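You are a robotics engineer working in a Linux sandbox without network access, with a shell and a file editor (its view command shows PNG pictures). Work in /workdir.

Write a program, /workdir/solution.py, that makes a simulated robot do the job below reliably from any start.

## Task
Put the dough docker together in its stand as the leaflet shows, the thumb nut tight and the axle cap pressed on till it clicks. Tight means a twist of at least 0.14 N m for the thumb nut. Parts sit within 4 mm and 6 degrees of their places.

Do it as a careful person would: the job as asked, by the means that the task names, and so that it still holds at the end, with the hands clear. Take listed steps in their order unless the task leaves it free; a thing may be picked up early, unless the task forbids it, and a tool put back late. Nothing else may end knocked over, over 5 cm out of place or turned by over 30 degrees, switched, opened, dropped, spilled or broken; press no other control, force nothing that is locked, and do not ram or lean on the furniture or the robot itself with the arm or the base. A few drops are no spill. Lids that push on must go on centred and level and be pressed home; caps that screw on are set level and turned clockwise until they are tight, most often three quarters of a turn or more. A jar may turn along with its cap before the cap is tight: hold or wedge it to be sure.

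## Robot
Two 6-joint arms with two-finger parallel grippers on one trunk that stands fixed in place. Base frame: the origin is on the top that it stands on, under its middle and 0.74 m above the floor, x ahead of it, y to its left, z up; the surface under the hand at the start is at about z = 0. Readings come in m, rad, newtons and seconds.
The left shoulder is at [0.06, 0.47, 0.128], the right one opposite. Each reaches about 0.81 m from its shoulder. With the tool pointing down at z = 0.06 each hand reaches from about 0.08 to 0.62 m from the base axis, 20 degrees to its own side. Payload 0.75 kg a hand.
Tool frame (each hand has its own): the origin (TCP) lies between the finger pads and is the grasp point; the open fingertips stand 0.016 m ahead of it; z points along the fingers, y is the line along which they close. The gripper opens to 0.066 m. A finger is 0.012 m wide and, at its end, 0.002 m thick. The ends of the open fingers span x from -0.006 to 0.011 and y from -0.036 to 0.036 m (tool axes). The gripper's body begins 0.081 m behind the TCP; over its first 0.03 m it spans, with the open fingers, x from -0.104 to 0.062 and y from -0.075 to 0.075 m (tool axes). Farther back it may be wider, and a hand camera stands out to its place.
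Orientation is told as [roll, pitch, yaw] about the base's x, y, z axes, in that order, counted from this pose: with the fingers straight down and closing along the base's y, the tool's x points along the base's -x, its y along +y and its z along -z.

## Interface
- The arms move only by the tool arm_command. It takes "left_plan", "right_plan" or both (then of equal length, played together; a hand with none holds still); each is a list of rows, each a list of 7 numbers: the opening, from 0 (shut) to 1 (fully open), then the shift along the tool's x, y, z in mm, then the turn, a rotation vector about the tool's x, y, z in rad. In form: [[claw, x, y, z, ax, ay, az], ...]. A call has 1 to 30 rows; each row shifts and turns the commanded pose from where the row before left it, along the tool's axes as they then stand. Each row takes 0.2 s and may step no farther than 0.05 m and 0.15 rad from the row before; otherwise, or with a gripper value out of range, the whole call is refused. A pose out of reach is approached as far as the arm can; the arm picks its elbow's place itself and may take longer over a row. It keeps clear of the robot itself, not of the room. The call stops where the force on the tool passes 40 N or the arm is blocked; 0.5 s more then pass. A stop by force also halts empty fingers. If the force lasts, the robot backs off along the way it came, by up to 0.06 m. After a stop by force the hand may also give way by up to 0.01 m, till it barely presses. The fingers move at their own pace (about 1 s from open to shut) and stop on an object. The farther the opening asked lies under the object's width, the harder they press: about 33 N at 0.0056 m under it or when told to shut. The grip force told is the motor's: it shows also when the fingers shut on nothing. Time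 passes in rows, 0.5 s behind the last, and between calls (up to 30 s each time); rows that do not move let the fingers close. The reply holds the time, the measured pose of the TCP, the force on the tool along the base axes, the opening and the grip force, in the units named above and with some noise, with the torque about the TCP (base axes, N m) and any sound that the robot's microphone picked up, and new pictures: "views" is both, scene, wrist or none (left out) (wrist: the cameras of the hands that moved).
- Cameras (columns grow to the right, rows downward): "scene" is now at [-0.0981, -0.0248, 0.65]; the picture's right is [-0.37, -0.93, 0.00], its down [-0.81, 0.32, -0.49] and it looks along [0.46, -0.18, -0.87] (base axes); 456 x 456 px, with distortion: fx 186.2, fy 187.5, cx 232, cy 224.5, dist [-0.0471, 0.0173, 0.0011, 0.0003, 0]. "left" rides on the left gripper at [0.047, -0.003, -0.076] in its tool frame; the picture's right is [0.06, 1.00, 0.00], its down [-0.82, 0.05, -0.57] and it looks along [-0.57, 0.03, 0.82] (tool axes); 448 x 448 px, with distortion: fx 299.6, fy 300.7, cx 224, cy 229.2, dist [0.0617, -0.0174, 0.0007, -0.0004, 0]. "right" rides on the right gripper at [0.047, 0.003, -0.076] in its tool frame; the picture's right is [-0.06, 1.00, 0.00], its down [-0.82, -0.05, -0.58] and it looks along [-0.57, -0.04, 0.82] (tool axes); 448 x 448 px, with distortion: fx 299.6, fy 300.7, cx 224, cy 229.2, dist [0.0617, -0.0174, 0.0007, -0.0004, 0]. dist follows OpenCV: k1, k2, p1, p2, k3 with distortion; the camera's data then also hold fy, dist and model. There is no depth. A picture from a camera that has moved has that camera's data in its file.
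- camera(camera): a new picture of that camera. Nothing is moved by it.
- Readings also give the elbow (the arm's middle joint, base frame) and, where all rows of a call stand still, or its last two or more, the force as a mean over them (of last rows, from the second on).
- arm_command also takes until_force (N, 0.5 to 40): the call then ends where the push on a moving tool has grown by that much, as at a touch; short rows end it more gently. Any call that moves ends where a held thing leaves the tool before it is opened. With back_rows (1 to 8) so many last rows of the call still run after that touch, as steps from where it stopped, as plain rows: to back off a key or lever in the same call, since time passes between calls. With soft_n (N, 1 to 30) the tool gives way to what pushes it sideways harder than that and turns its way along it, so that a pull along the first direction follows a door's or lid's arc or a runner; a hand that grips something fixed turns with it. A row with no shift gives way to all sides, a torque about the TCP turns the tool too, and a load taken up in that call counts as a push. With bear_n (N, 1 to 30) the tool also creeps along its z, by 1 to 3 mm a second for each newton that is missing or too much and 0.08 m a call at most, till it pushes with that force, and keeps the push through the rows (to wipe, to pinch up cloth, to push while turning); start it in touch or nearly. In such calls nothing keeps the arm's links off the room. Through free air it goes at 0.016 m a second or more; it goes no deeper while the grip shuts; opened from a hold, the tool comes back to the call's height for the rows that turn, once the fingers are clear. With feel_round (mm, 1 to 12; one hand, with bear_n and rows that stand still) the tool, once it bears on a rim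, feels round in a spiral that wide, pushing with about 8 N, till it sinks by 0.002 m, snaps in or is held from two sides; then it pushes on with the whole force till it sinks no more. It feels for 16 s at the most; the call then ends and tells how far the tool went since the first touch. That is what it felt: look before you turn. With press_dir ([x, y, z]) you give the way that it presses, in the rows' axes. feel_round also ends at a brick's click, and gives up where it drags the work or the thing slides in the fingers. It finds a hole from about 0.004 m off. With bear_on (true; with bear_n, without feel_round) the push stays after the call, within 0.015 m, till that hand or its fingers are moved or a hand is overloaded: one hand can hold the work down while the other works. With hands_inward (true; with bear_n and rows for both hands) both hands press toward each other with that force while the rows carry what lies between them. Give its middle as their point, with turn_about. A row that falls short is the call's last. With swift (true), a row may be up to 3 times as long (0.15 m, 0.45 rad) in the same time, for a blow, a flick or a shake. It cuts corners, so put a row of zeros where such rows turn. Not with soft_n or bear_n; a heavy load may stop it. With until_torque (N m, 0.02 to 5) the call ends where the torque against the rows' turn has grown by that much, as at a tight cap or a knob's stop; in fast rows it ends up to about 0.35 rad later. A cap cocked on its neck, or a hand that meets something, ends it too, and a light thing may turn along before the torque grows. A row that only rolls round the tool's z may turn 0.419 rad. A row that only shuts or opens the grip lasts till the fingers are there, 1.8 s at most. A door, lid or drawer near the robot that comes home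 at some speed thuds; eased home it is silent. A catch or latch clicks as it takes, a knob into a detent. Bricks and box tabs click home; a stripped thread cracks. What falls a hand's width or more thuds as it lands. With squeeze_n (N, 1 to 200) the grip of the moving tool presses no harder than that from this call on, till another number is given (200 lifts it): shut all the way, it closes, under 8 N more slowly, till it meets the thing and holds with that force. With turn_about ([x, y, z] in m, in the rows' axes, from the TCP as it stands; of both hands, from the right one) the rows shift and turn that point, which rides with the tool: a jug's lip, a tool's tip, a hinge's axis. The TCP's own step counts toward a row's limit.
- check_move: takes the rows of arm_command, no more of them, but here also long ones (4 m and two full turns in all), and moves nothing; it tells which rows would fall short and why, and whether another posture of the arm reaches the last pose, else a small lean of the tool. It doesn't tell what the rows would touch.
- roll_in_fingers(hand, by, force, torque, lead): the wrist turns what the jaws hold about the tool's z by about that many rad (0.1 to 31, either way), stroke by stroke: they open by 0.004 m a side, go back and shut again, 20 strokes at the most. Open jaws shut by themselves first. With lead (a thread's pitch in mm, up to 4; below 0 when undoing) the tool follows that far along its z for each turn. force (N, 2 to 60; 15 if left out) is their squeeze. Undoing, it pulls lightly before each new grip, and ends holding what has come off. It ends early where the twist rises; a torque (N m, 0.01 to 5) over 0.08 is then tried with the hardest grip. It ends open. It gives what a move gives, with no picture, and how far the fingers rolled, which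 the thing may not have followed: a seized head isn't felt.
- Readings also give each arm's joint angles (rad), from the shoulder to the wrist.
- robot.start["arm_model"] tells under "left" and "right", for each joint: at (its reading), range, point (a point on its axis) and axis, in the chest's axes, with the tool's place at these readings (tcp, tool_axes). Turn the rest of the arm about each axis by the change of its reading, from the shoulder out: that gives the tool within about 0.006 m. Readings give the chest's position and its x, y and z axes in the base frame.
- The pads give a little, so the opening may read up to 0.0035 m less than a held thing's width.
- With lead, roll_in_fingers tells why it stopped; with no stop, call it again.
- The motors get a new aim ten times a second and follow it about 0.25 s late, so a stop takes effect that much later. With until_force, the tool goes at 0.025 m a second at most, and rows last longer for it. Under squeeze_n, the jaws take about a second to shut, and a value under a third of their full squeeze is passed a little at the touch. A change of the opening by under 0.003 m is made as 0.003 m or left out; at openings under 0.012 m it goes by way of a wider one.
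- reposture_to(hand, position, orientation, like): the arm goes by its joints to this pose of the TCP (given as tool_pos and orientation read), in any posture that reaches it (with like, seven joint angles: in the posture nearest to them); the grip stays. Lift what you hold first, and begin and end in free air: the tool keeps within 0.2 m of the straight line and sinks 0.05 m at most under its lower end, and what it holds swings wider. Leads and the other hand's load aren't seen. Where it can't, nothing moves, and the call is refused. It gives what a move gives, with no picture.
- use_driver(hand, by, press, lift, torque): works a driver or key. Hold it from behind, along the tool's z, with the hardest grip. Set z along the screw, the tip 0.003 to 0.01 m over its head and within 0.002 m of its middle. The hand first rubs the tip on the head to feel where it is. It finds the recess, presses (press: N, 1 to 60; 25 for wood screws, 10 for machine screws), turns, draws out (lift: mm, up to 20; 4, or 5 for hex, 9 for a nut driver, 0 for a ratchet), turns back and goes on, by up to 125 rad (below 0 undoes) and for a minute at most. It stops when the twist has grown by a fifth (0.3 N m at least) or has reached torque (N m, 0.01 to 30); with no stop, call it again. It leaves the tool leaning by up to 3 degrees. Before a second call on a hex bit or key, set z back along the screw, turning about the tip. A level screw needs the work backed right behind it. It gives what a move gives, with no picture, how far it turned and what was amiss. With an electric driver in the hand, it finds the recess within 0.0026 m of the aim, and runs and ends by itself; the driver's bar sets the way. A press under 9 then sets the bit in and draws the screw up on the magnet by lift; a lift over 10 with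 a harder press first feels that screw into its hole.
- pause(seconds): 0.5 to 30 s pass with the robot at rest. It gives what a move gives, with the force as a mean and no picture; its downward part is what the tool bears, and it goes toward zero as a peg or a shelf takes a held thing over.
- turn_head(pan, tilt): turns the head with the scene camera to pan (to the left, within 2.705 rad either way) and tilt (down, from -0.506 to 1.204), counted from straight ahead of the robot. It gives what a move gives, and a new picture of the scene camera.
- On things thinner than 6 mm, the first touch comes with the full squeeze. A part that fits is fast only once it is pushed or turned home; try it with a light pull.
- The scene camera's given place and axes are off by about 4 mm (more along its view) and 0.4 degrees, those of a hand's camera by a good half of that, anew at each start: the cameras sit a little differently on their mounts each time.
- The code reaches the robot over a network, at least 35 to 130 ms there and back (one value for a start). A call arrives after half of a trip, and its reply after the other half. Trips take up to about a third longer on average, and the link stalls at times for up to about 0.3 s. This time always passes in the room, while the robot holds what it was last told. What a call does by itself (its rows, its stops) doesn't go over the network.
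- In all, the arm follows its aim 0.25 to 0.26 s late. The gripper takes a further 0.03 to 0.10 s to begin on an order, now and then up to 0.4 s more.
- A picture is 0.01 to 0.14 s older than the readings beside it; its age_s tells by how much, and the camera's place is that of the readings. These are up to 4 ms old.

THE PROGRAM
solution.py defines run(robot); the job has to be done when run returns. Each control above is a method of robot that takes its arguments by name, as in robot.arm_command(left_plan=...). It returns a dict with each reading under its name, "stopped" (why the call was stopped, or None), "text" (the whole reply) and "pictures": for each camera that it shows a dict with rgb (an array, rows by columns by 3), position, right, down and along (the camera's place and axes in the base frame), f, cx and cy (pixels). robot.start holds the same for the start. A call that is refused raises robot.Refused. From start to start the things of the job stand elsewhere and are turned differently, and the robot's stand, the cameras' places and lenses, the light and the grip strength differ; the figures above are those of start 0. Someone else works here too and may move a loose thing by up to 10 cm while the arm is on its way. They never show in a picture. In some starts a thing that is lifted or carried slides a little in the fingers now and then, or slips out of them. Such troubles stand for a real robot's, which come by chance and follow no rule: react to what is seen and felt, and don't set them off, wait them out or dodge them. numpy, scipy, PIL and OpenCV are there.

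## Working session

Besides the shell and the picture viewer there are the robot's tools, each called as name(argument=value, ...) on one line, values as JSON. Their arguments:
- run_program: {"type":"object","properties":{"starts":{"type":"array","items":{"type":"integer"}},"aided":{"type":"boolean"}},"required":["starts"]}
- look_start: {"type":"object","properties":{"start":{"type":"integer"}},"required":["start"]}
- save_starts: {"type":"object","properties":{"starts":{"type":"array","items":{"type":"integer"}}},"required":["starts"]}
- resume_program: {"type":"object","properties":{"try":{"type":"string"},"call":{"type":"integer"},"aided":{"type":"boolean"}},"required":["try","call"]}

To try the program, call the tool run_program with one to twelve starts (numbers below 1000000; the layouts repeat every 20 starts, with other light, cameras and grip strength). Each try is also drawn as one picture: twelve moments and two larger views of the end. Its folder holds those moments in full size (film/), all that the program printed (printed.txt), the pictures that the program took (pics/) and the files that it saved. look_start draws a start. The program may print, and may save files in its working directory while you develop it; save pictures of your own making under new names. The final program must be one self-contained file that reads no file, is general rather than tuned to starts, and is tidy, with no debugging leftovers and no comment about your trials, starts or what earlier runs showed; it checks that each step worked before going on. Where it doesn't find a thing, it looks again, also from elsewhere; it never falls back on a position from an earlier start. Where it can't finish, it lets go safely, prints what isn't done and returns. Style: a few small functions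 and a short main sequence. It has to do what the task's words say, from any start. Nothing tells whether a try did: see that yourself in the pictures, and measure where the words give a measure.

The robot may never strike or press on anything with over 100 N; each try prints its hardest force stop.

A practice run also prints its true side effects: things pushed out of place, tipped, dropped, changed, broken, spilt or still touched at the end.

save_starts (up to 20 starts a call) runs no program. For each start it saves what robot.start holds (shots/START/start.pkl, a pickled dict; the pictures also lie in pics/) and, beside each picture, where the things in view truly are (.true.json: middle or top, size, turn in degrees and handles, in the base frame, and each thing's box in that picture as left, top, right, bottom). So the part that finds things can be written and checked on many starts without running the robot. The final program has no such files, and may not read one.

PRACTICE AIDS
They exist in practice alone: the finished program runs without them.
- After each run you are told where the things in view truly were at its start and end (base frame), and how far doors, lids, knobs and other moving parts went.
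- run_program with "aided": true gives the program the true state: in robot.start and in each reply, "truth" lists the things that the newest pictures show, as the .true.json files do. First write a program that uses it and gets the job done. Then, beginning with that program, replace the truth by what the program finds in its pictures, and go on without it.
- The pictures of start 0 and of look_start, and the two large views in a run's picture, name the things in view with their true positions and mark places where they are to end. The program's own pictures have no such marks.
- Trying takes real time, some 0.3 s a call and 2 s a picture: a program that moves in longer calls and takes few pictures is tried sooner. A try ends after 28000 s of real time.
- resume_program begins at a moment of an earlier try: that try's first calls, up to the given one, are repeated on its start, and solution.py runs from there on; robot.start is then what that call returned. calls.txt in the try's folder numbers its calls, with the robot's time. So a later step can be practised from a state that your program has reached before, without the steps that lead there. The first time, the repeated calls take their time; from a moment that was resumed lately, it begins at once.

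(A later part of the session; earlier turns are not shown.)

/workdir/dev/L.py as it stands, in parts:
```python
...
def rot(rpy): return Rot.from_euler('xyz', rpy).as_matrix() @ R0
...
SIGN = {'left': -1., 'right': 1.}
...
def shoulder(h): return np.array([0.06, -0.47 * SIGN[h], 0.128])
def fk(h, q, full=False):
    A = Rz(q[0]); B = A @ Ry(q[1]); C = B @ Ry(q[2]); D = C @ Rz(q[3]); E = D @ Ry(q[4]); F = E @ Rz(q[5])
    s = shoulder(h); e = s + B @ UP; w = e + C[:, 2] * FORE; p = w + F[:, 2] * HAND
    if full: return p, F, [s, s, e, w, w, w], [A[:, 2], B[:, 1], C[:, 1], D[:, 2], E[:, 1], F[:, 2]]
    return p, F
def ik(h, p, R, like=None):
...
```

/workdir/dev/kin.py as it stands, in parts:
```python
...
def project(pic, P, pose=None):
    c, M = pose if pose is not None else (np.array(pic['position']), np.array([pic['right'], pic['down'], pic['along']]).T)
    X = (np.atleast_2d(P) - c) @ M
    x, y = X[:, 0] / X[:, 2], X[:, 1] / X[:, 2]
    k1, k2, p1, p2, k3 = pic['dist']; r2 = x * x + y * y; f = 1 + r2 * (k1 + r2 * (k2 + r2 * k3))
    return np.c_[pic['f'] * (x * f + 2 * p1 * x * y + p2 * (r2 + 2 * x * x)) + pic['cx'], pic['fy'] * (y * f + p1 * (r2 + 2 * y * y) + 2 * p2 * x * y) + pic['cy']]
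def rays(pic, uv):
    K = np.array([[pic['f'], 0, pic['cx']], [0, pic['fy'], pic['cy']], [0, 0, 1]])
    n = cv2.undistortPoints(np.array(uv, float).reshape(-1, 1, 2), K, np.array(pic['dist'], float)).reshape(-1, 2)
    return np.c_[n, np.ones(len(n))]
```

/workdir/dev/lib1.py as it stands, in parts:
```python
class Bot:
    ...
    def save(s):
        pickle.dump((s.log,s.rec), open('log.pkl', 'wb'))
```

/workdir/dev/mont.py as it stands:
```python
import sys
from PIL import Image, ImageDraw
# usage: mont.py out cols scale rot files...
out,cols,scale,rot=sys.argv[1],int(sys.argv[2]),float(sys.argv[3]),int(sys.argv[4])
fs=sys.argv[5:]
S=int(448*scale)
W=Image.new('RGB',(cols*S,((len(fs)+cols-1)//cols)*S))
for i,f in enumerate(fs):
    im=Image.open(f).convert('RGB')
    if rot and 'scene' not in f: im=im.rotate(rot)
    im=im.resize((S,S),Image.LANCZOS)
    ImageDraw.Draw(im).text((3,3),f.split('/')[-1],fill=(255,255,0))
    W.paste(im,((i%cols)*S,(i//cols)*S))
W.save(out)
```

```bash
cd /workdir; cat > tmp/a.py <<'EOF'
import sys; sys.path.insert(0,'dev')
from L import *
D=[]
for s in (1,3,8):
    log,rec=pickle.load(open(f'runs/006_start{s}/log.pkl','rb'))
    E=[]
    for h,q0,l0,q1,l1,qm,i in rec:
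        E.append(np.r_[(fk(h,qm)[0]-fk(h,q1)[0])*1000,(qm-q1)*1000])
    E=np.array(E); print(s,'rms',np.sqrt((E**2).mean(0)).round(1),'max',np.abs(E).max(0).round(1))
    # exact command tracking
    for h in SIGN:
        T0=None;rows=[]
        R=[r for r in rec if r[0]==h]
        def T(p,R): M=np.eye(4);M[:3,:3]=R;M[:3,3]=p;return M
        cur=np.eye(4);seq=[]
        for _,q0,l0,q1,l1,qm,i in R:
            cur=cur@np.linalg.inv(T(*fk(h,q0-l0)))@T(*fk(h,q1-l1)); seq.append((cur.copy(),qm,np.sign(q1-q0),q1-q0))
        p0=np.array(log[0][h+'_tool_pos'])
        from scipy.optimize import least_squares
        def lags(x):
            B=T(p0+x[:3],rot(x[3:6]));return np.array([qm-ik(h,(B@c)[:3,3],(B@c)[:3,:3],qm) for c,qm,_,_ in seq])
        S=np.array([a[2] for a in seq]); ok=np.abs([a[3] for a in seq])>0.03
        reach=np.array([np.hypot(*(fk(h,a[1],True)[2][3]-shoulder(h))[:2]) for a in seq])
        def model(x):
            m=-S*x[6:12]; m[:,1]+=x[12]*reach-S[:,1]*x[13]*reach; m[:,2]+=x[14]; return m
        o=least_squares(lambda x:((lags(x)-model(x))*ok).ravel()*1000,np.zeros(15))
        print(h,(o.x*1000).round(1),'res',o.fun.reshape(-1,6).std(0).round(1))
EOF
python3 tmp/a.py; P=runs/006_start3/pics; python3 dev/mont.py tmp/m.png 5 0.85 180 $(ls $P/*_right.png | sed -n '2,8p;18,20p') $(ls $P/*_left.png | sed -n '2,4p;18,20p;26,29p')
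```

```text
1 rms [1.6 1.  2.1 7.7 5.1 8.3 7.5 6.  8.9] max [ 4.4  3.3  7.9 19.5 10.9 27.2 24.  15.1 30.3]
left [-1.   0.5  4.2  2.3 -4.6 -1.9  1.9  6.3  7.4  2.2  4.8  2.1 48.7 28.8  3.1] res [3.5 3.6 4.2 2.2 3.5 5. ]
right [-1.6 -1.   3.2 -4.4 -8.2  1.4  3.5 -3.4  6.9  2.2  3.7  3.7 52.2 61.7  2.3] res [3.2 2.7 6.8 1.9 4.8 3.3]
3 rms [1.3 1.3 2.2 6.  6.1 8.2 5.9 6.3 7.2] max [ 3.9  2.9  8.7 17.1 16.  27.5 19.3 15.9 21.7]
left [ 0.1  0.2  4.6  1.7 -5.2 -0.1  2.4  3.7  6.3  2.5  5.9  3.7 42.  36.8  6. ] res [2.8 2.6 4.3 3.1 3.7 5.3]
right [-1.1 -0.6  3.2 -1.  -3.9  1.5  2.6  3.   6.7  3.7  2.5  5.4 45.8 30.5  6.1] res [3.  3.  5.1 1.4 3.6 2.9]
8 rms [ 1.6  1.4  2.8  7.3  8.2 11.3  7.3  7.7  8.2] max [ 5.6  3.1  9.3 28.9 44.2 54.5 24.1 36.4 35.8]
left [-1.4  0.6  6.   4.9 -8.3 -1.8  2.   5.1  7.7  1.2  4.3  5.3 51.5 32.7  4.7] res [3.3 3.3 5.5 2.4 3.6 4.4]
right [ -0.5  -0.4   6.5   8.6 -10.8  -0.8   2.6   3.7   8.5   3.2   4.7   3.6  48.2  32.5  13.9] res [2.7 4.  6.5 3.1 3.7 3.5]
```

View /workdir/tmp/m.png

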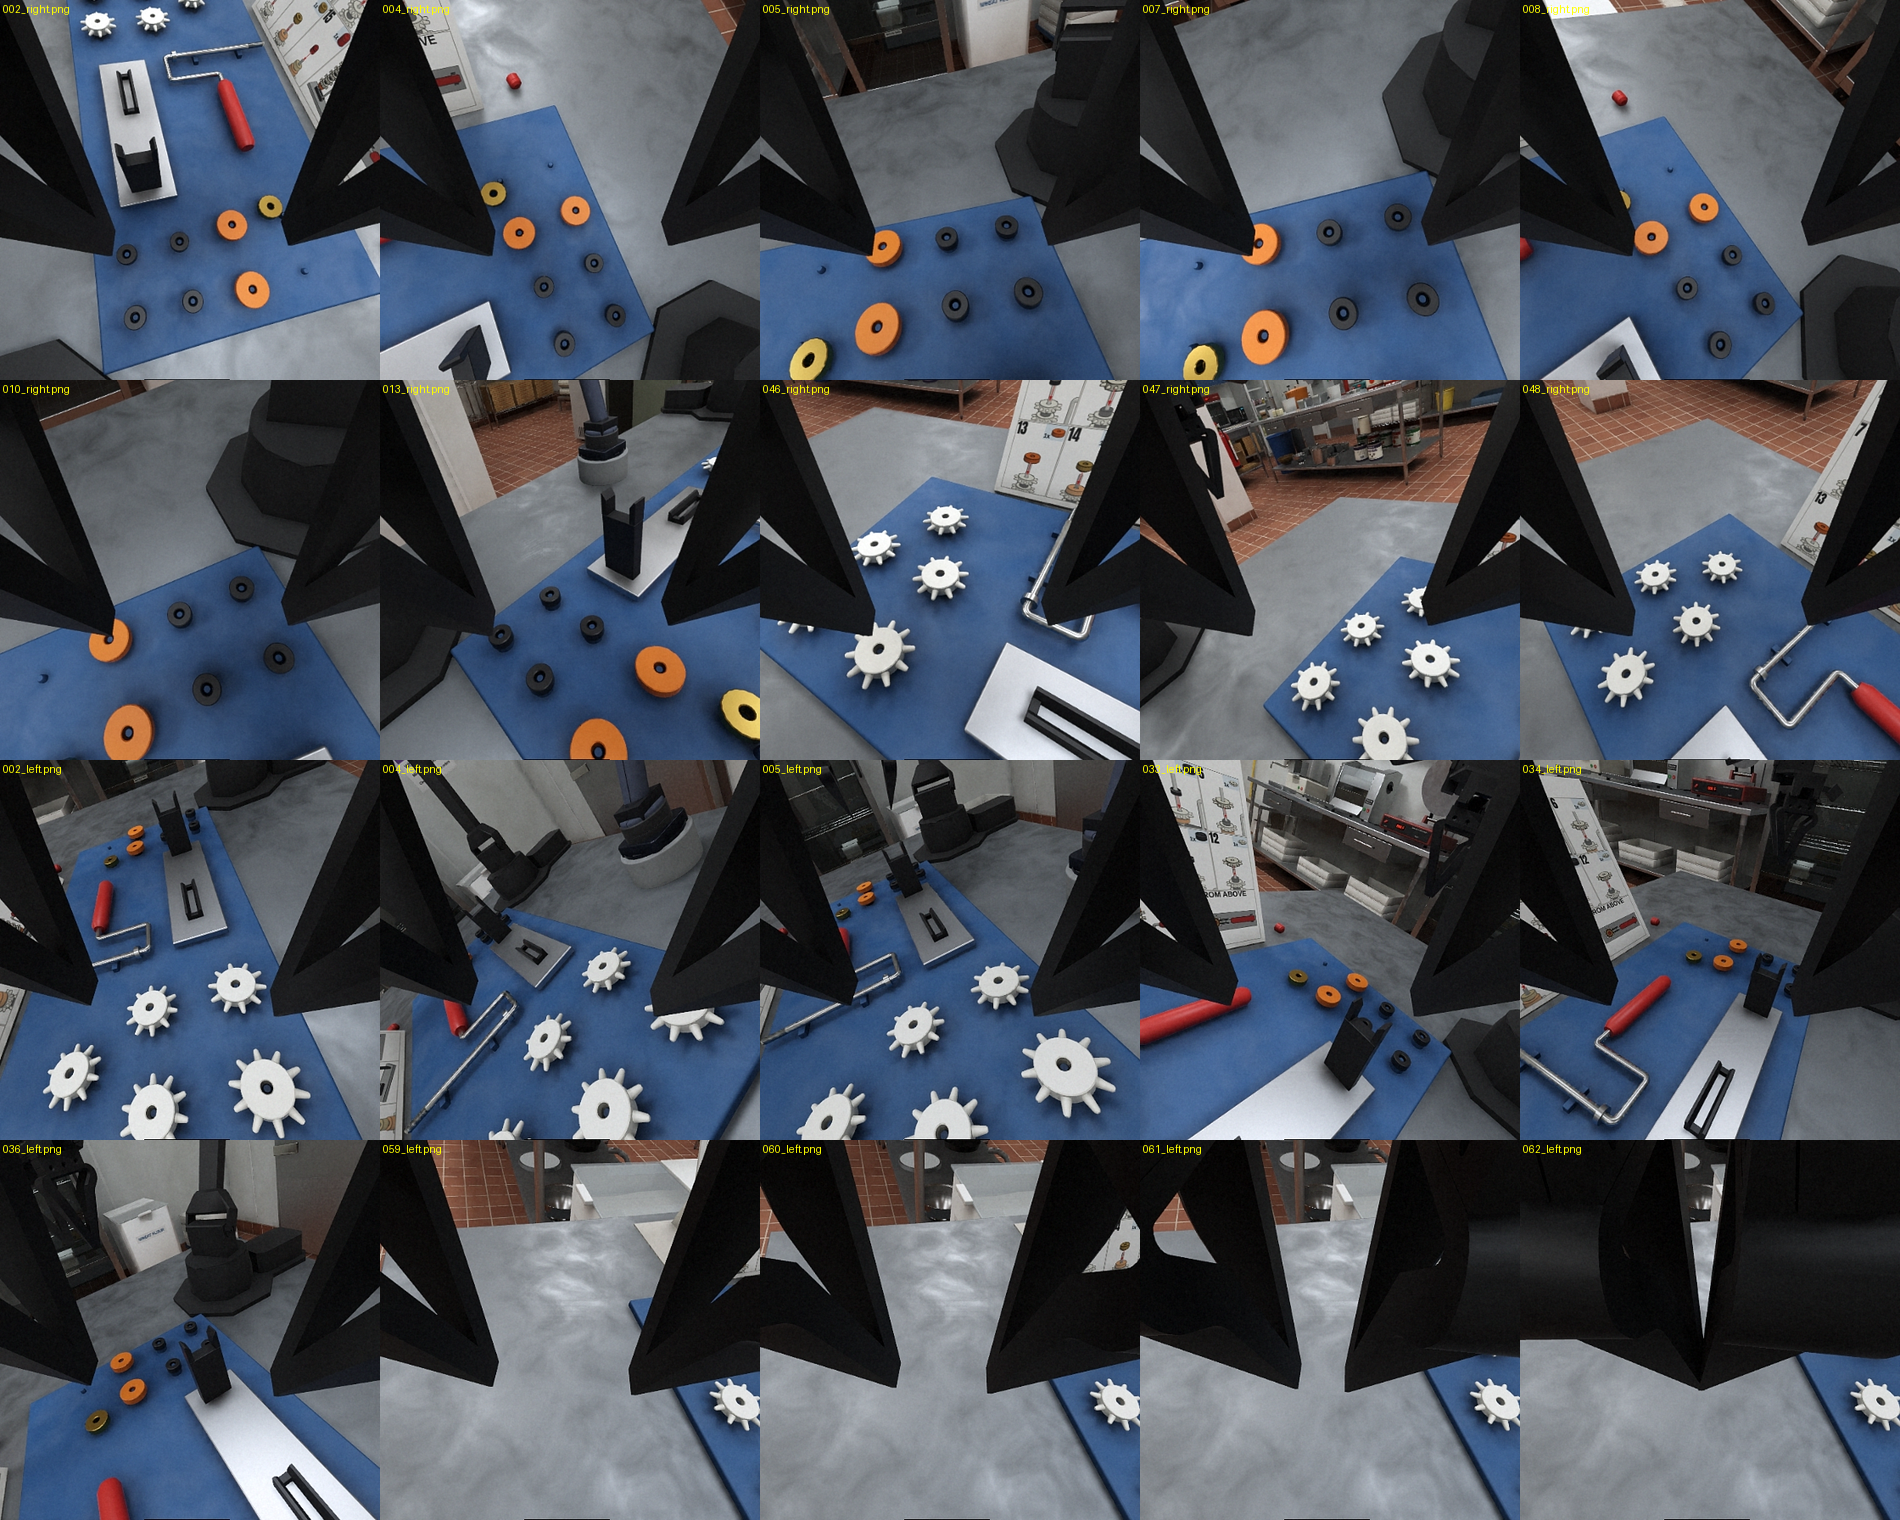

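```bash
cd /workdir; cat > dev/crop.py <<'EOF'
import sys
from PIL import Image, ImageDraw
# crop.py out cols size  file:cx:cy:half ...   (coordinates in the picture turned by 180 deg for hand cameras)
out,cols,S=sys.argv[1],int(sys.argv[2]),int(sys.argv[3]); it=sys.argv[4:]
W=Image.new('RGB',(cols*S,((len(it)+cols-1)//cols)*S))
for i,a in enumerate(it):
    f,cx,cy,hf,*g=a.split(':'); cx,cy,hf=int(cx),int(cy),int(hf)
    im=Image.open(f).convert('RGB')
    if 'scene' not in f: im=im.rotate(180)
    im=im.crop((cx-hf,cy-hf,cx+hf,cy+hf))
    if g: im=im.point(lambda v:int(255*(v/255)**float(g[0])))
    im=im.resize((S,S),Image.BICUBIC); ImageDraw.Draw(im).text((3,3),f.split('/')[-1],fill=(255,255,0))
    W.paste(im,((i%cols)*S,(i//cols)*S))
W.save(out)
EOF
A=runs/004_start8/pics; B=runs/003_start1/pics; python3 dev/crop.py tmp/m.png 4 450 $A/009_right.png:206:243:55 $A/009_right.png:68:398:55:0.6 $A/008_right.png:210:230:55:0.7 $A/026_left.png:242:248:70 $A/002_right.png:228:258:32 $B/017_right.png:134:86:22 $B/006_right.png:116:340:30 $A/012_right.png:210:265:35 $A/028_left.png:280:232:70:0.5 $B/014_right.png:212:358:65:0.5 $B/013_right.png:70:395:60:0.5 $A/028_left.png:120:285:55
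```

```text
(no output)
```

View /workdir/tmp/m.png

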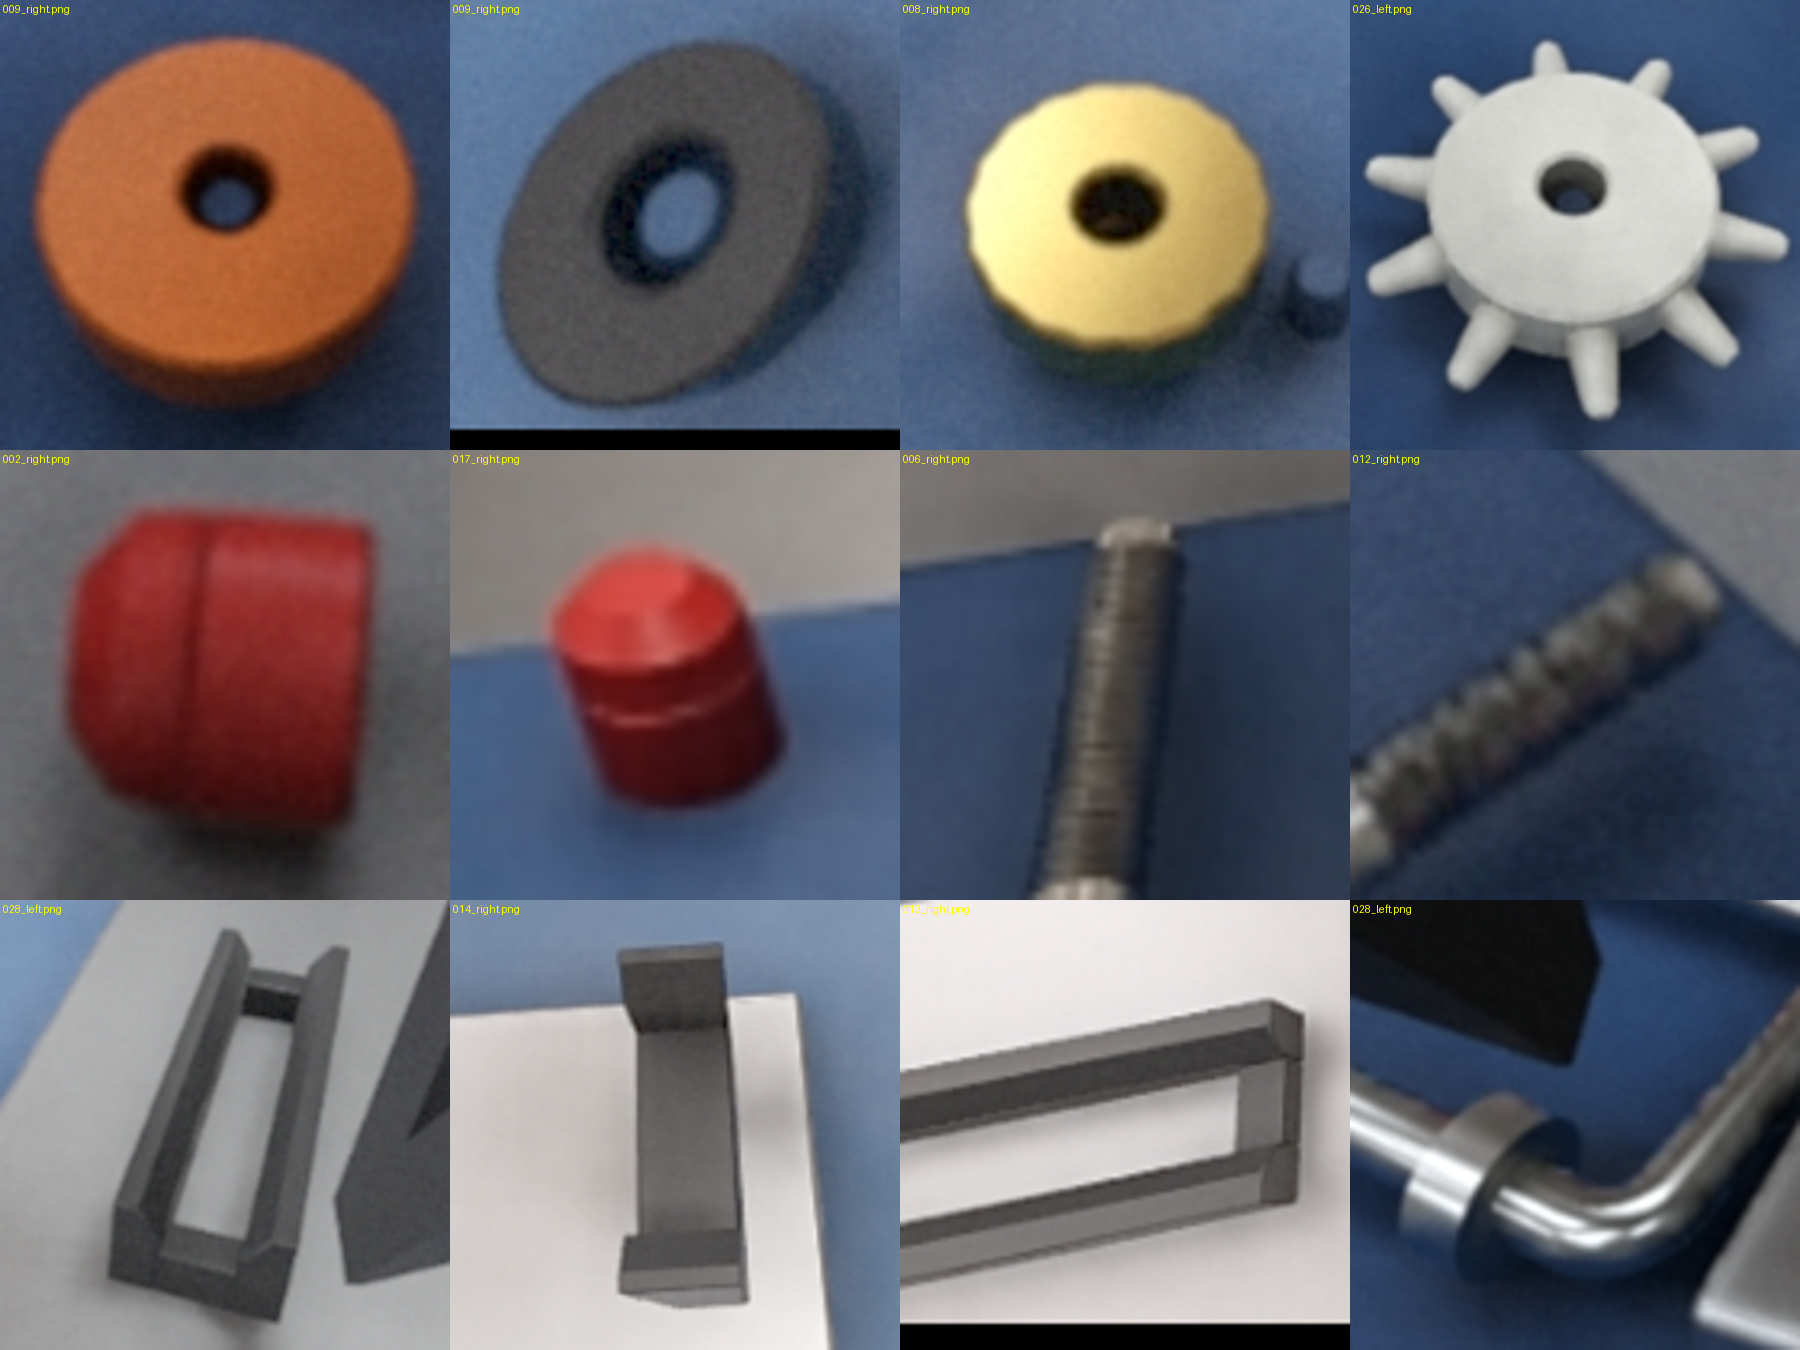

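```bash
cd /workdir
cat > dev/vis.py <<'EOF'
def unit(v): return v / np.linalg.norm(v, axis=-1, keepdims=True)
def turn(v): return Rot.from_rotvec(v).as_matrix()
class View:
    def __init__(s, pic):
        s.pic = pic; s.rgb = np.asarray(pic['rgb'])
        s.c = np.array(pic['position'], float)
        s.M = Rot.from_matrix(np.array([pic['right'], pic['down'], pic['along']], float).T).as_matrix()
        s.img = cv2.GaussianBlur(s.rgb.astype(np.float32), (0, 0), 0.8)
        s.gx = cv2.Sobel(s.img, -1, 1, 0, ksize=1) / 2; s.gy = cv2.Sobel(s.img, -1, 0, 1, ksize=1) / 2
        s.free = np.zeros(s.rgb.shape[:2], np.uint8); s.free[3:-3, 3:-3] = 1
    def project(s, P):
        X = (P - s.c) @ s.M
        z = np.maximum(X[..., 2], 1e-3); x, y = X[..., 0] / z, X[..., 1] / z
        k1, k2, p1, p2, k3 = s.pic['dist']; r2 = np.minimum(x * x + y * y, 3); f = 1 + r2 * (k1 + r2 * (k2 + r2 * k3))
        return np.stack([s.pic['f'] * (x * f + 2 * p1 * x * y + p2 * (r2 + 2 * x * x)) + s.pic['cx'],
                         s.pic['fy'] * (y * f + p1 * (r2 + 2 * y * y) + 2 * p2 * x * y) + s.pic['cy']], -1)
    def ray(s, uv): return unit(rays(s.pic, uv) @ s.M.T)
    def at(s, img, uv, how=cv2.INTER_LINEAR):
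        flat = np.clip(uv, -9, 999).astype(np.float32).reshape(-1, uv.shape[-2], 2)
        out = cv2.remap(img, flat, None, how)
        return out.reshape(uv.shape[:-1] + img.shape[2:])
    def contour(s, P, T):
        uv = s.project(P); t = unit(s.project(P + 1e-4 * T) - uv + 1e-12)
        return uv, np.stack([-t[..., 1], t[..., 0]], -1)
    def slope(s, uv, n, how=cv2.INTER_LINEAR):
        return s.at(s.gx, uv, how) * n[..., :1] + s.at(s.gy, uv, how) * n[..., 1:]
    def edges(s, uv, n, reach, tint=None):
        d = np.arange(-reach - .5, reach + .6, .5)
        g = s.slope(uv[:, None] + d[:, None] * n[:, None], n[:, None], cv2.INTER_CUBIC)
        e = np.linalg.norm(g, axis=-1)
        if tint is not None: e = np.where(tint.any(-1)[:, None], (g * tint[:, None]).sum(-1), e)
        peak = (e[:, 1:-1] >= e[:, :-2]) & (e[:, 1:-1] > e[:, 2:])
        k = np.argmax(peak * e[:, 1:-1] / (1 + (d[1:-1] / reach) ** 2), 1); i = np.arange(len(uv))
        a, b, c = e[i, k], e[i, k + 1], e[i, k + 2]
        off = d[k + 1] + np.clip(0.25 * (a - c) / np.minimum(a - 2 * b + c, -1e-6), -.5, .5)
        return off, b * peak[i, k]
def fit(views, model, x, sigma, reach=(5, 3, 2, 1.5), dbg=None):
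    """model(x, view) -> points, tangents, shown, tint"""
    x = np.array(x, float); x0 = x.copy(); sigma = np.array(sigma, float)
    for r in reach:
        J, E, W, seen = [], [], [], 0
        for v in views:
            P, T, ok, tint = model(x, v)
            uv, n = v.contour(P, T)
            ok = ok & (v.at(v.free, uv, cv2.INTER_NEAREST) > 0)
            off, power = v.edges(uv, n, r, tint)
            J.append(np.array([((v.project(model(x + 0.01 * d, v)[0]) - uv) * n).sum(1) * 100 for d in np.diag(sigma)]).T[ok])
            E.append(off[ok]); W.append(np.clip((power[ok] - 1.5) / 6, 0, 1))
            if dbg is not None and r == reach[-1]: dbg.append((v, uv[ok], (uv + off[:, None] * n)[ok], W[-1]))
        J, E, W = np.vstack(J), np.concatenate(E), np.concatenate(W)
        step = np.zeros(len(x))
        for scale in (r, r / 2, r / 3, r / 3):
            w = W / (1 + ((E - J @ step) / scale) ** 2) ** 2
            H = J.T @ (J * w[:, None]) + np.eye(len(x))
            step = np.linalg.solve(H, J.T @ (w * E) - (x - x0) / sigma)
        x = x + step * sigma
    good = (np.abs(E - J @ step) < 0.8) & (W > 0.15)
    return x, (good.mean() if len(good) else 0), int(good.sum())
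def draw(dbg, path, k=3, box=None):
    ims=[]
    for v in {id(d[0]):d[0] for d in dbg}.values():
        im=cv2.resize(((v.rgb/255.)**0.7*255).astype(np.uint8),None,fx=k,fy=k,interpolation=cv2.INTER_CUBIC)
        pts=[]
        for vv,uv,found,w in dbg:
            if vv is not v: continue
            pts.append(uv)
            for a,b,c in zip(uv,found,w):
                cv2.circle(im,tuple(int(t) for t in (a+.5)*k),1,(0,255,0),-1)
                if np.linalg.norm(a-b)>0.8 or c<0.15: cv2.circle(im,tuple(int(t) for t in (b+.5)*k),1,(255,0,255),-1)
        if box:
            pts=np.vstack(pts)
            if len(pts)==0: continue
            m=(pts.min(0)+pts.max(0))/2*k; s=int((np.ptp(pts,axis=0).max()+16)*k)
            im=cv2.resize(cv2.getRectSubPix(im,(s,s),tuple(map(float,m))),(box,box),interpolation=cv2.INTER_AREA)
        ims.append(im[::-1,::-1] if v.pic['f']>290 else im)
    if path: sheet(ims,path)
    return ims
def sheet(ims,path,cols=None):
    cols=cols or max(1,min(len(ims),1900//ims[0].shape[1])); ims=[cv2.resize(np.ascontiguousarray(i),ims[0].shape[1::-1]) for i in ims]
    ims=ims+[ims[0]*0]*(-len(ims)%cols)
    cv2.imwrite(path,np.vstack([np.hstack(ims[i:i+cols]) for i in range(0,len(ims),cols)])[...,::-1])
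EOF
cat dev/lib0.py dev/kin.py dev/vis.py > dev/L.py
cat > tmp/fing.py <<'EOF'
import sys; sys.path.insert(0,'dev')
from L import *
from scipy.optimize import least_squares
items=[]
for i in range(20):
    s=pickle.load(open(f'shots/{i}/start.pkl','rb'))
    for h in SIGN: items.append(((i,h),s))
for i in (1,3,8):
    log,_=pickle.load(open(f'runs/006_start{i}/log.pkl','rb'))
    for r in log[-4:-1]:
        for h in SIGN: items.append(((i,h),r))
# finger corners (x, y beyond the pad, z): far edge C->A, end A->B, near outer edge B->D
G=np.array([[-0.014,0,-0.03],[-0.006,0,0.016],[0.006,0,0.016],[0.012,0.014,-0.01]])
def finger(G,gap):
    P=[];T=[]
    for sg in (1,-1):
        V=(G+[0,gap/2,0])*[1,sg,1]
        for a,b,t in ((V[0],V[1],np.linspace(0,.93,20)),(V[1],V[2],np.linspace(.2,.8,6)),(V[2],V[3],np.linspace(.12,1,14))):
            P.append(a+t[:,None]*(b-a)); T.append(np.tile(unit(b-a)*sg,(len(t),1)))
    return np.vstack(P),np.vstack(T)
V=[]
for key,r in items:
    v=View(r['pictures'][key[1]]); p=np.array(r[key[1]+'_tool_pos']); R=rot(r[key[1]+'_orientation'])
    v.c=R.T@(v.c-p); v.M=R.T@v.M; v.gap=r[key[1]+'_finger_gap']; v.key=key; V.append(v)
dbg=[]
for v in V[:2]+V[-2:]:
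    P,T=finger(G,v.gap); uv,n=v.contour(P,T); dbg.append((v,uv,uv+3*n,np.ones(len(uv))))
sheet(draw(dbg,None,1),'tmp/m.png',4)
pickle.dump([(v.key,v.gap,v.pic,v.c,v.M) for v in V],open('tmp/fing.pkl','wb'))
print([v.gap for v in V[-6:]])
EOF
python3 tmp/fing.py
```

```text
[0.0499, 0.0499, 0.0331, 0.0331, 0.017, 0.017]
```

View /workdir/tmp/m.png

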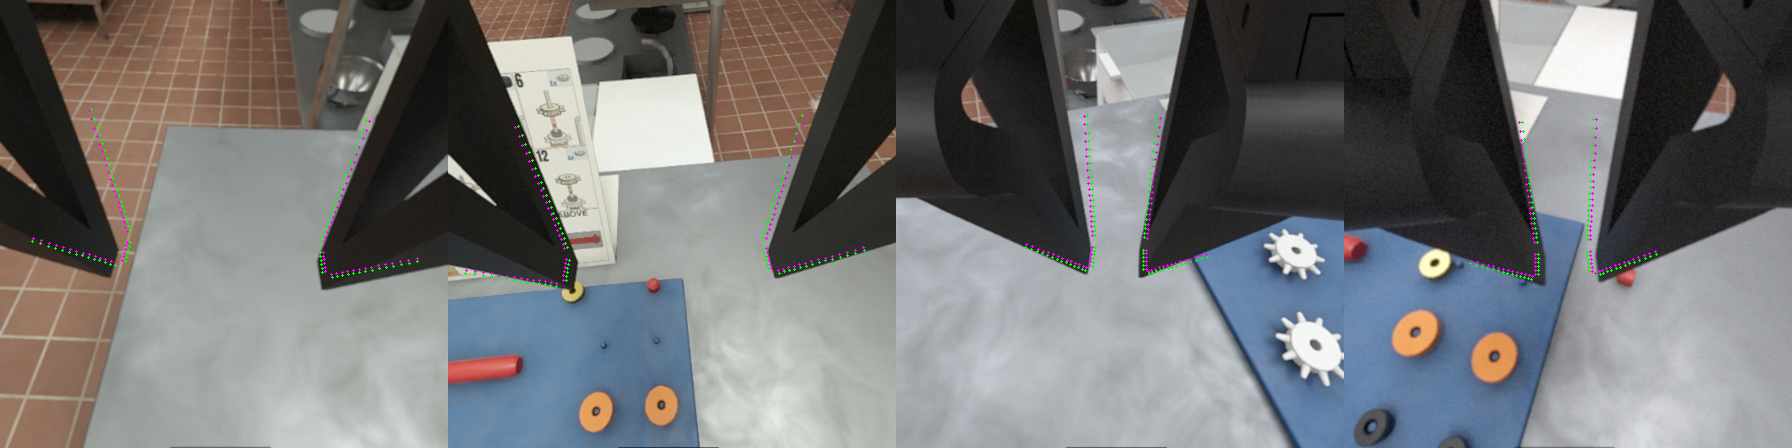

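```bash
cd /workdir; cat > tmp/fing2.py <<'EOF'
import sys; sys.path.insert(0,'dev')
from L import *
from scipy.optimize import least_squares
V=[]
for key,gap,pic,c,M in pickle.load(open('tmp/fing.pkl','rb')):
    v=View(pic); v.key,v.gap,v.c0,v.M0=key,gap,c,M; V.append(v)
keys=sorted({v.key for v in V}); X={k:np.zeros(6) for k in keys}
G=np.array([[[-0.014,0,-0.03],[-0.006,0,0.016],[0.008,0,0.016],[0.014,0.02,-0.015]]]*2)
def finger(G,gap):
    P=[];T=[]
    for sg,g in zip((1,-1),G):
        V=(g+[0,gap/2,0])*[1,sg,1]
        for a,b,t in ((V[0],V[1],np.linspace(0,.93,20)),(V[1],V[2],np.linspace(.2,.8,6)),(V[2],V[3],np.linspace(.1,1,14))):
            P.append(a+t[:,None]*(b-a)); T.append(np.tile(unit(b-a)*sg,(len(t),1)))
    return np.vstack(P),np.vstack(T)
def setp(v,x): v.c=v.c0+x[:3]; v.M=turn(x[3:])@v.M0
SG=np.tile(np.array([[3,3,.01],[3,3,3],[3,3,3],[5,5,.01]]).ravel(),2)*1e-3; G0=G.copy()
SX=np.array([2.3,2.3,2.3,4,4,4])*1e-3
for it,reach in enumerate((16,12,8,4,3,2,2)):
    obs=[]
    for v in V:
        setp(v,X[v.key]); P,T=finger(G,v.gap); uv,n=v.contour(P,T)
        d=np.arange(-reach,reach+.1,.5); g=v.at(v.img,uv[:,None]+d[:,None]*n[:,None]).max(-1)
        off,pw=v.edges(uv,n,reach,np.ones((len(uv),3))/3)
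        inner=v.at(v.img,uv+(off-3)[:,None]*n).max(-1)
        obs.append((uv+off[:,None]*n,n,np.clip((pw-3)/10,0,1)*(inner<45)))
    def res(z):
        Gz=G0+(z[:24]*SG).reshape(2,4,3); out=[z*0.5]
        for v,(f,n,w) in zip(V,obs):
            k=keys.index(v.key); setp(v,z[24+6*k:30+6*k]*SX)
            out.append(((v.project(finger(Gz,v.gap)[0])-f)*n).sum(1)*w)
        return np.concatenate(out)
    z=np.r_[(G-G0).ravel()/SG,np.concatenate([X[k]/SX for k in keys])]
    from scipy.sparse import lil_matrix
    S=lil_matrix((len(z)+80*len(V),len(z)))
    for i in range(len(z)): S[i,i]=1
    for i,v in enumerate(V):
        k=keys.index(v.key); a=len(z)+80*i; S[a:a+80,:24]=1; S[a:a+80,24+6*k:30+6*k]=1
    o=least_squares(res,z,jac_sparsity=S,loss='soft_l1',f_scale=max(reach/4,0.7),max_nfev=15)
    G=G0+(o.x[:24]*SG).reshape(2,4,3)
    for i,k in enumerate(keys): X[k]=o.x[24+6*i:30+6*i]*SX
    print(it,np.median(np.abs(o.fun[len(z):])),np.mean([o_[2].mean() for o_ in obs]))
print((G*1000).round(2)); A=np.array([X[k] for k in keys])*1000; print(A.mean(0),A.std(0))
for h in SIGN:
    C=np.array([v.c0+X[v.key][:3] for v in V[:40] if v.key[1]==h])*1000; print(h,C.mean(0),C.std(0), np.array([v.c0 for v in V[:40] if v.key[1]==h]).mean(0)*1000)
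for k in keys:
    if k[0] in(1,3,8): print(k,X[k]*1000)
r=o.fun[len(z):].reshape(len(V),80); print(np.median(r[:40],0).round(1)); print(np.median(r[[44,45,50,51,56,57]],0).round(1))
pickle.dump((G,X),open('tmp/fingfit.pkl','wb'))
EOF
time python3 tmp/fing2.py
```

```text
0 0.0 0.01150691235540429
1 0.0 0.03201046344683689
2 0.0 0.030065657712441064
3 0.0 0.046789455509568874
4 0.0 0.05520953100870813
5 0.0 0.06085085648121307
6 0.0 0.050193488012243735
[[[-13.35   1.9  -30.  ]
  [ -4.17   3.9   14.35]
  [  8.06   1.52  15.7 ]
  [ 13.92  19.92 -15.  ]]

 [[-12.6    1.46 -30.  ]
  [-25.94   7.08   8.79]
  [  4.21   0.39  18.28]
  [  3.09  -5.06 -15.  ]]]
[ 0.1045  0.0539  0.1058 -0.0916  0.0373  0.0057] [0.8717 2.1745 0.7937 2.075  0.605  0.4581]
left [ 47.501   -3.8459 -75.5114] [1.2599 1.6697 0.9865] [ 47.0948  -2.8679 -75.6393]
right [ 46.6309   3.9172 -74.9539] [1.3782 2.4323 0.5059] [ 46.828    2.8313 -75.0376]
(1, 'left') [ 2.4236 -1.6488  2.6375 -3.7704  0.2005  0.7704]
(1, 'right') [-1.594   3.4488  1.8713 -3.1587 -0.2011 -1.0294]
(3, 'left') [0.7422 0.0676 1.4135 2.0561 0.1192 0.4371]
(3, 'right') [ 0.2496  5.6743 -1.3658  0.6032  0.0476 -0.6612]
(8, 'left') [ 2.8384  0.2453 -0.5284  0.3338  0.2826 -0.2685]
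(8, 'right') [-0.3092  5.2217 -0.4285 -1.5833 -0.2177 -1.1989]
[0. 0. 0. 0. 0. 0. 0. 0. 0. 0. 0. 0. 0. 0. 0. 0. 0. 0. 0. 0. 0. 0. 0. 0. 0. 0. 0. 0. 0. 0. 0. 0. 0. 0. 0. 0. 0. 0. 0. 0. 0. 0. 0. 0. 0. 0. 0. 0. 0. 0. 0. 0. 0. 0. 0. 0. 0. 0. 0. 0. 0. 0. 0. 0. 0. 0.
 0. 0. 0. 0. 0. 0. 0. 0. 0. 0. 0. 0. 0. 0.]
[0. 0. 0. 0. 0. 0. 0. 0. 0. 0. 0. 0. 0. 0. 0. 0. 0. 0. 0. 0. 0. 0. 0. 0. 0. 0. 0. 0. 0. 0. 0. 0. 0. 0. 0. 0. 0. 0. 0. 0. 0. 0. 0. 0. 0. 0. 0. 0. 0. 0. 0. 0. 0. 0. 0. 0. 0. 0. 0. 0. 0. 0. 0. 0. 0. 0.
 0. 0. 0. 0. 0. 0. 0. 0. 0. 0. 0. 0. 0. 0.]
real	0m29.142s
user	0m28.786s
sys	0m0.488s
```

```bash
cd /workdir; sed -i 's/T.append(np.tile(unit(b-a)\*sg/T.append(np.tile(unit(a-b)*sg/' tmp/fing2.py; time python3 tmp/fing2.py
```

```text
0 0.17945803368599078 0.8693329648637902
1 0.12157049360723704 0.9821893001651539
2 0.11511461899987391 0.9817305702929625
3 0.11253322982268855 0.9857988383974218
4 0.11062265319906012 0.9853289950417105
5 0.10784509376405785 0.9816036048988248
6 0.1071021948789337 0.9784339669973593
[[[-18.84   4.87 -30.  ]
  [ -1.5   -0.08  16.54]
  [  8.46   0.21  17.31]
  [ 14.74  15.11 -15.  ]]

 [[-18.97   4.54 -30.  ]
  [ -1.53  -0.36  16.46]
  [  8.33   0.    17.46]
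  [ 14.11  16.59 -15.  ]]]
[-0.0323 -0.0003 -0.1851 -0.0409 -0.2163 -0.8089] [2.3541 1.5127 2.3386 4.643  2.2612 4.3404]
left [ 46.8138  -3.276  -75.5501] [2.3276 1.3935 2.0199] [ 47.0948  -2.8679 -75.6393]
right [ 47.0443   3.2389 -75.4971] [1.7501 1.6468 2.5495] [ 46.828    2.8313 -75.0376]
(1, 'left') [  0.9647  -1.2111   0.866   -5.0823  -0.3448 -10.0219]
(1, 'right') [ 1.7221  1.248  -1.0955 15.8236 -3.1918 12.0754]
(3, 'left') [-4.1982 -3.1647  3.6035 -4.8854 -2.7168 -7.0187]
(3, 'right') [-4.7741  2.7408 -1.1283  4.3302 -5.7914  1.2162]
(8, 'left') [ 2.0764 -1.5825 -0.2651 -2.3392 -0.0931  1.7924]
(8, 'right') [ 0.299   3.5775  2.0455  7.6088 -1.0233  7.069 ]
[-0.1 -0.   0.   0.   0.   0.  -0.   0.   0.  -0.  -0.   0.  -0.  -0.   0.   0.   0.  -0.  -0.   0.  -0.  -0.  -0.   0.   0.   0.   0.  -0.  -0.   0.  -0.   0.   0.   0.   0.  -0.   0.   0.   0.
  0.  -0.   0.  -0.  -0.   0.  -0.  -0.   0.   0.  -0.  -0.  -0.  -0.  -0.  -0.   0.  -0.  -0.   0.  -0.   0.   0.   0.   0.   0.1  0.1  0.  -0.   0.   0.   0.  -0.   0.  -0.   0.   0.  -0.  -0.
 -0.   0. ]
[ 0.  -0.1 -0.1  0.   0.   0.2  0.1 -0.   0.   0.1  0.1  0.1  0.   0.1  0.2  0.1  0.1  0.1  0.1  0.   0.1 -0.  -0.  -0.1 -0.  -0.2  0.  -0.  -0.1 -0.1 -0.1 -0.1 -0.  -0.1 -0.2 -0.2 -0.3 -0.2 -0.2
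 -0.2 -0.  -0.   0.  -0.   0.1  0.1  0.2  0.2  0.2  0.2  0.3  0.3  0.2  0.3  0.3  0.2  0.3  0.3  0.2  0.2  0.1 -0.3 -0.4 -0.2 -0.3 -0.3 -0.2 -0.2 -0.2 -0.1 -0.1 -0.1 -0.1 -0.   0.1 -0.   0.1  0.1
  0.2  0.2]
real	0m33.568s
user	0m33.271s
sys	0m0.440s
```

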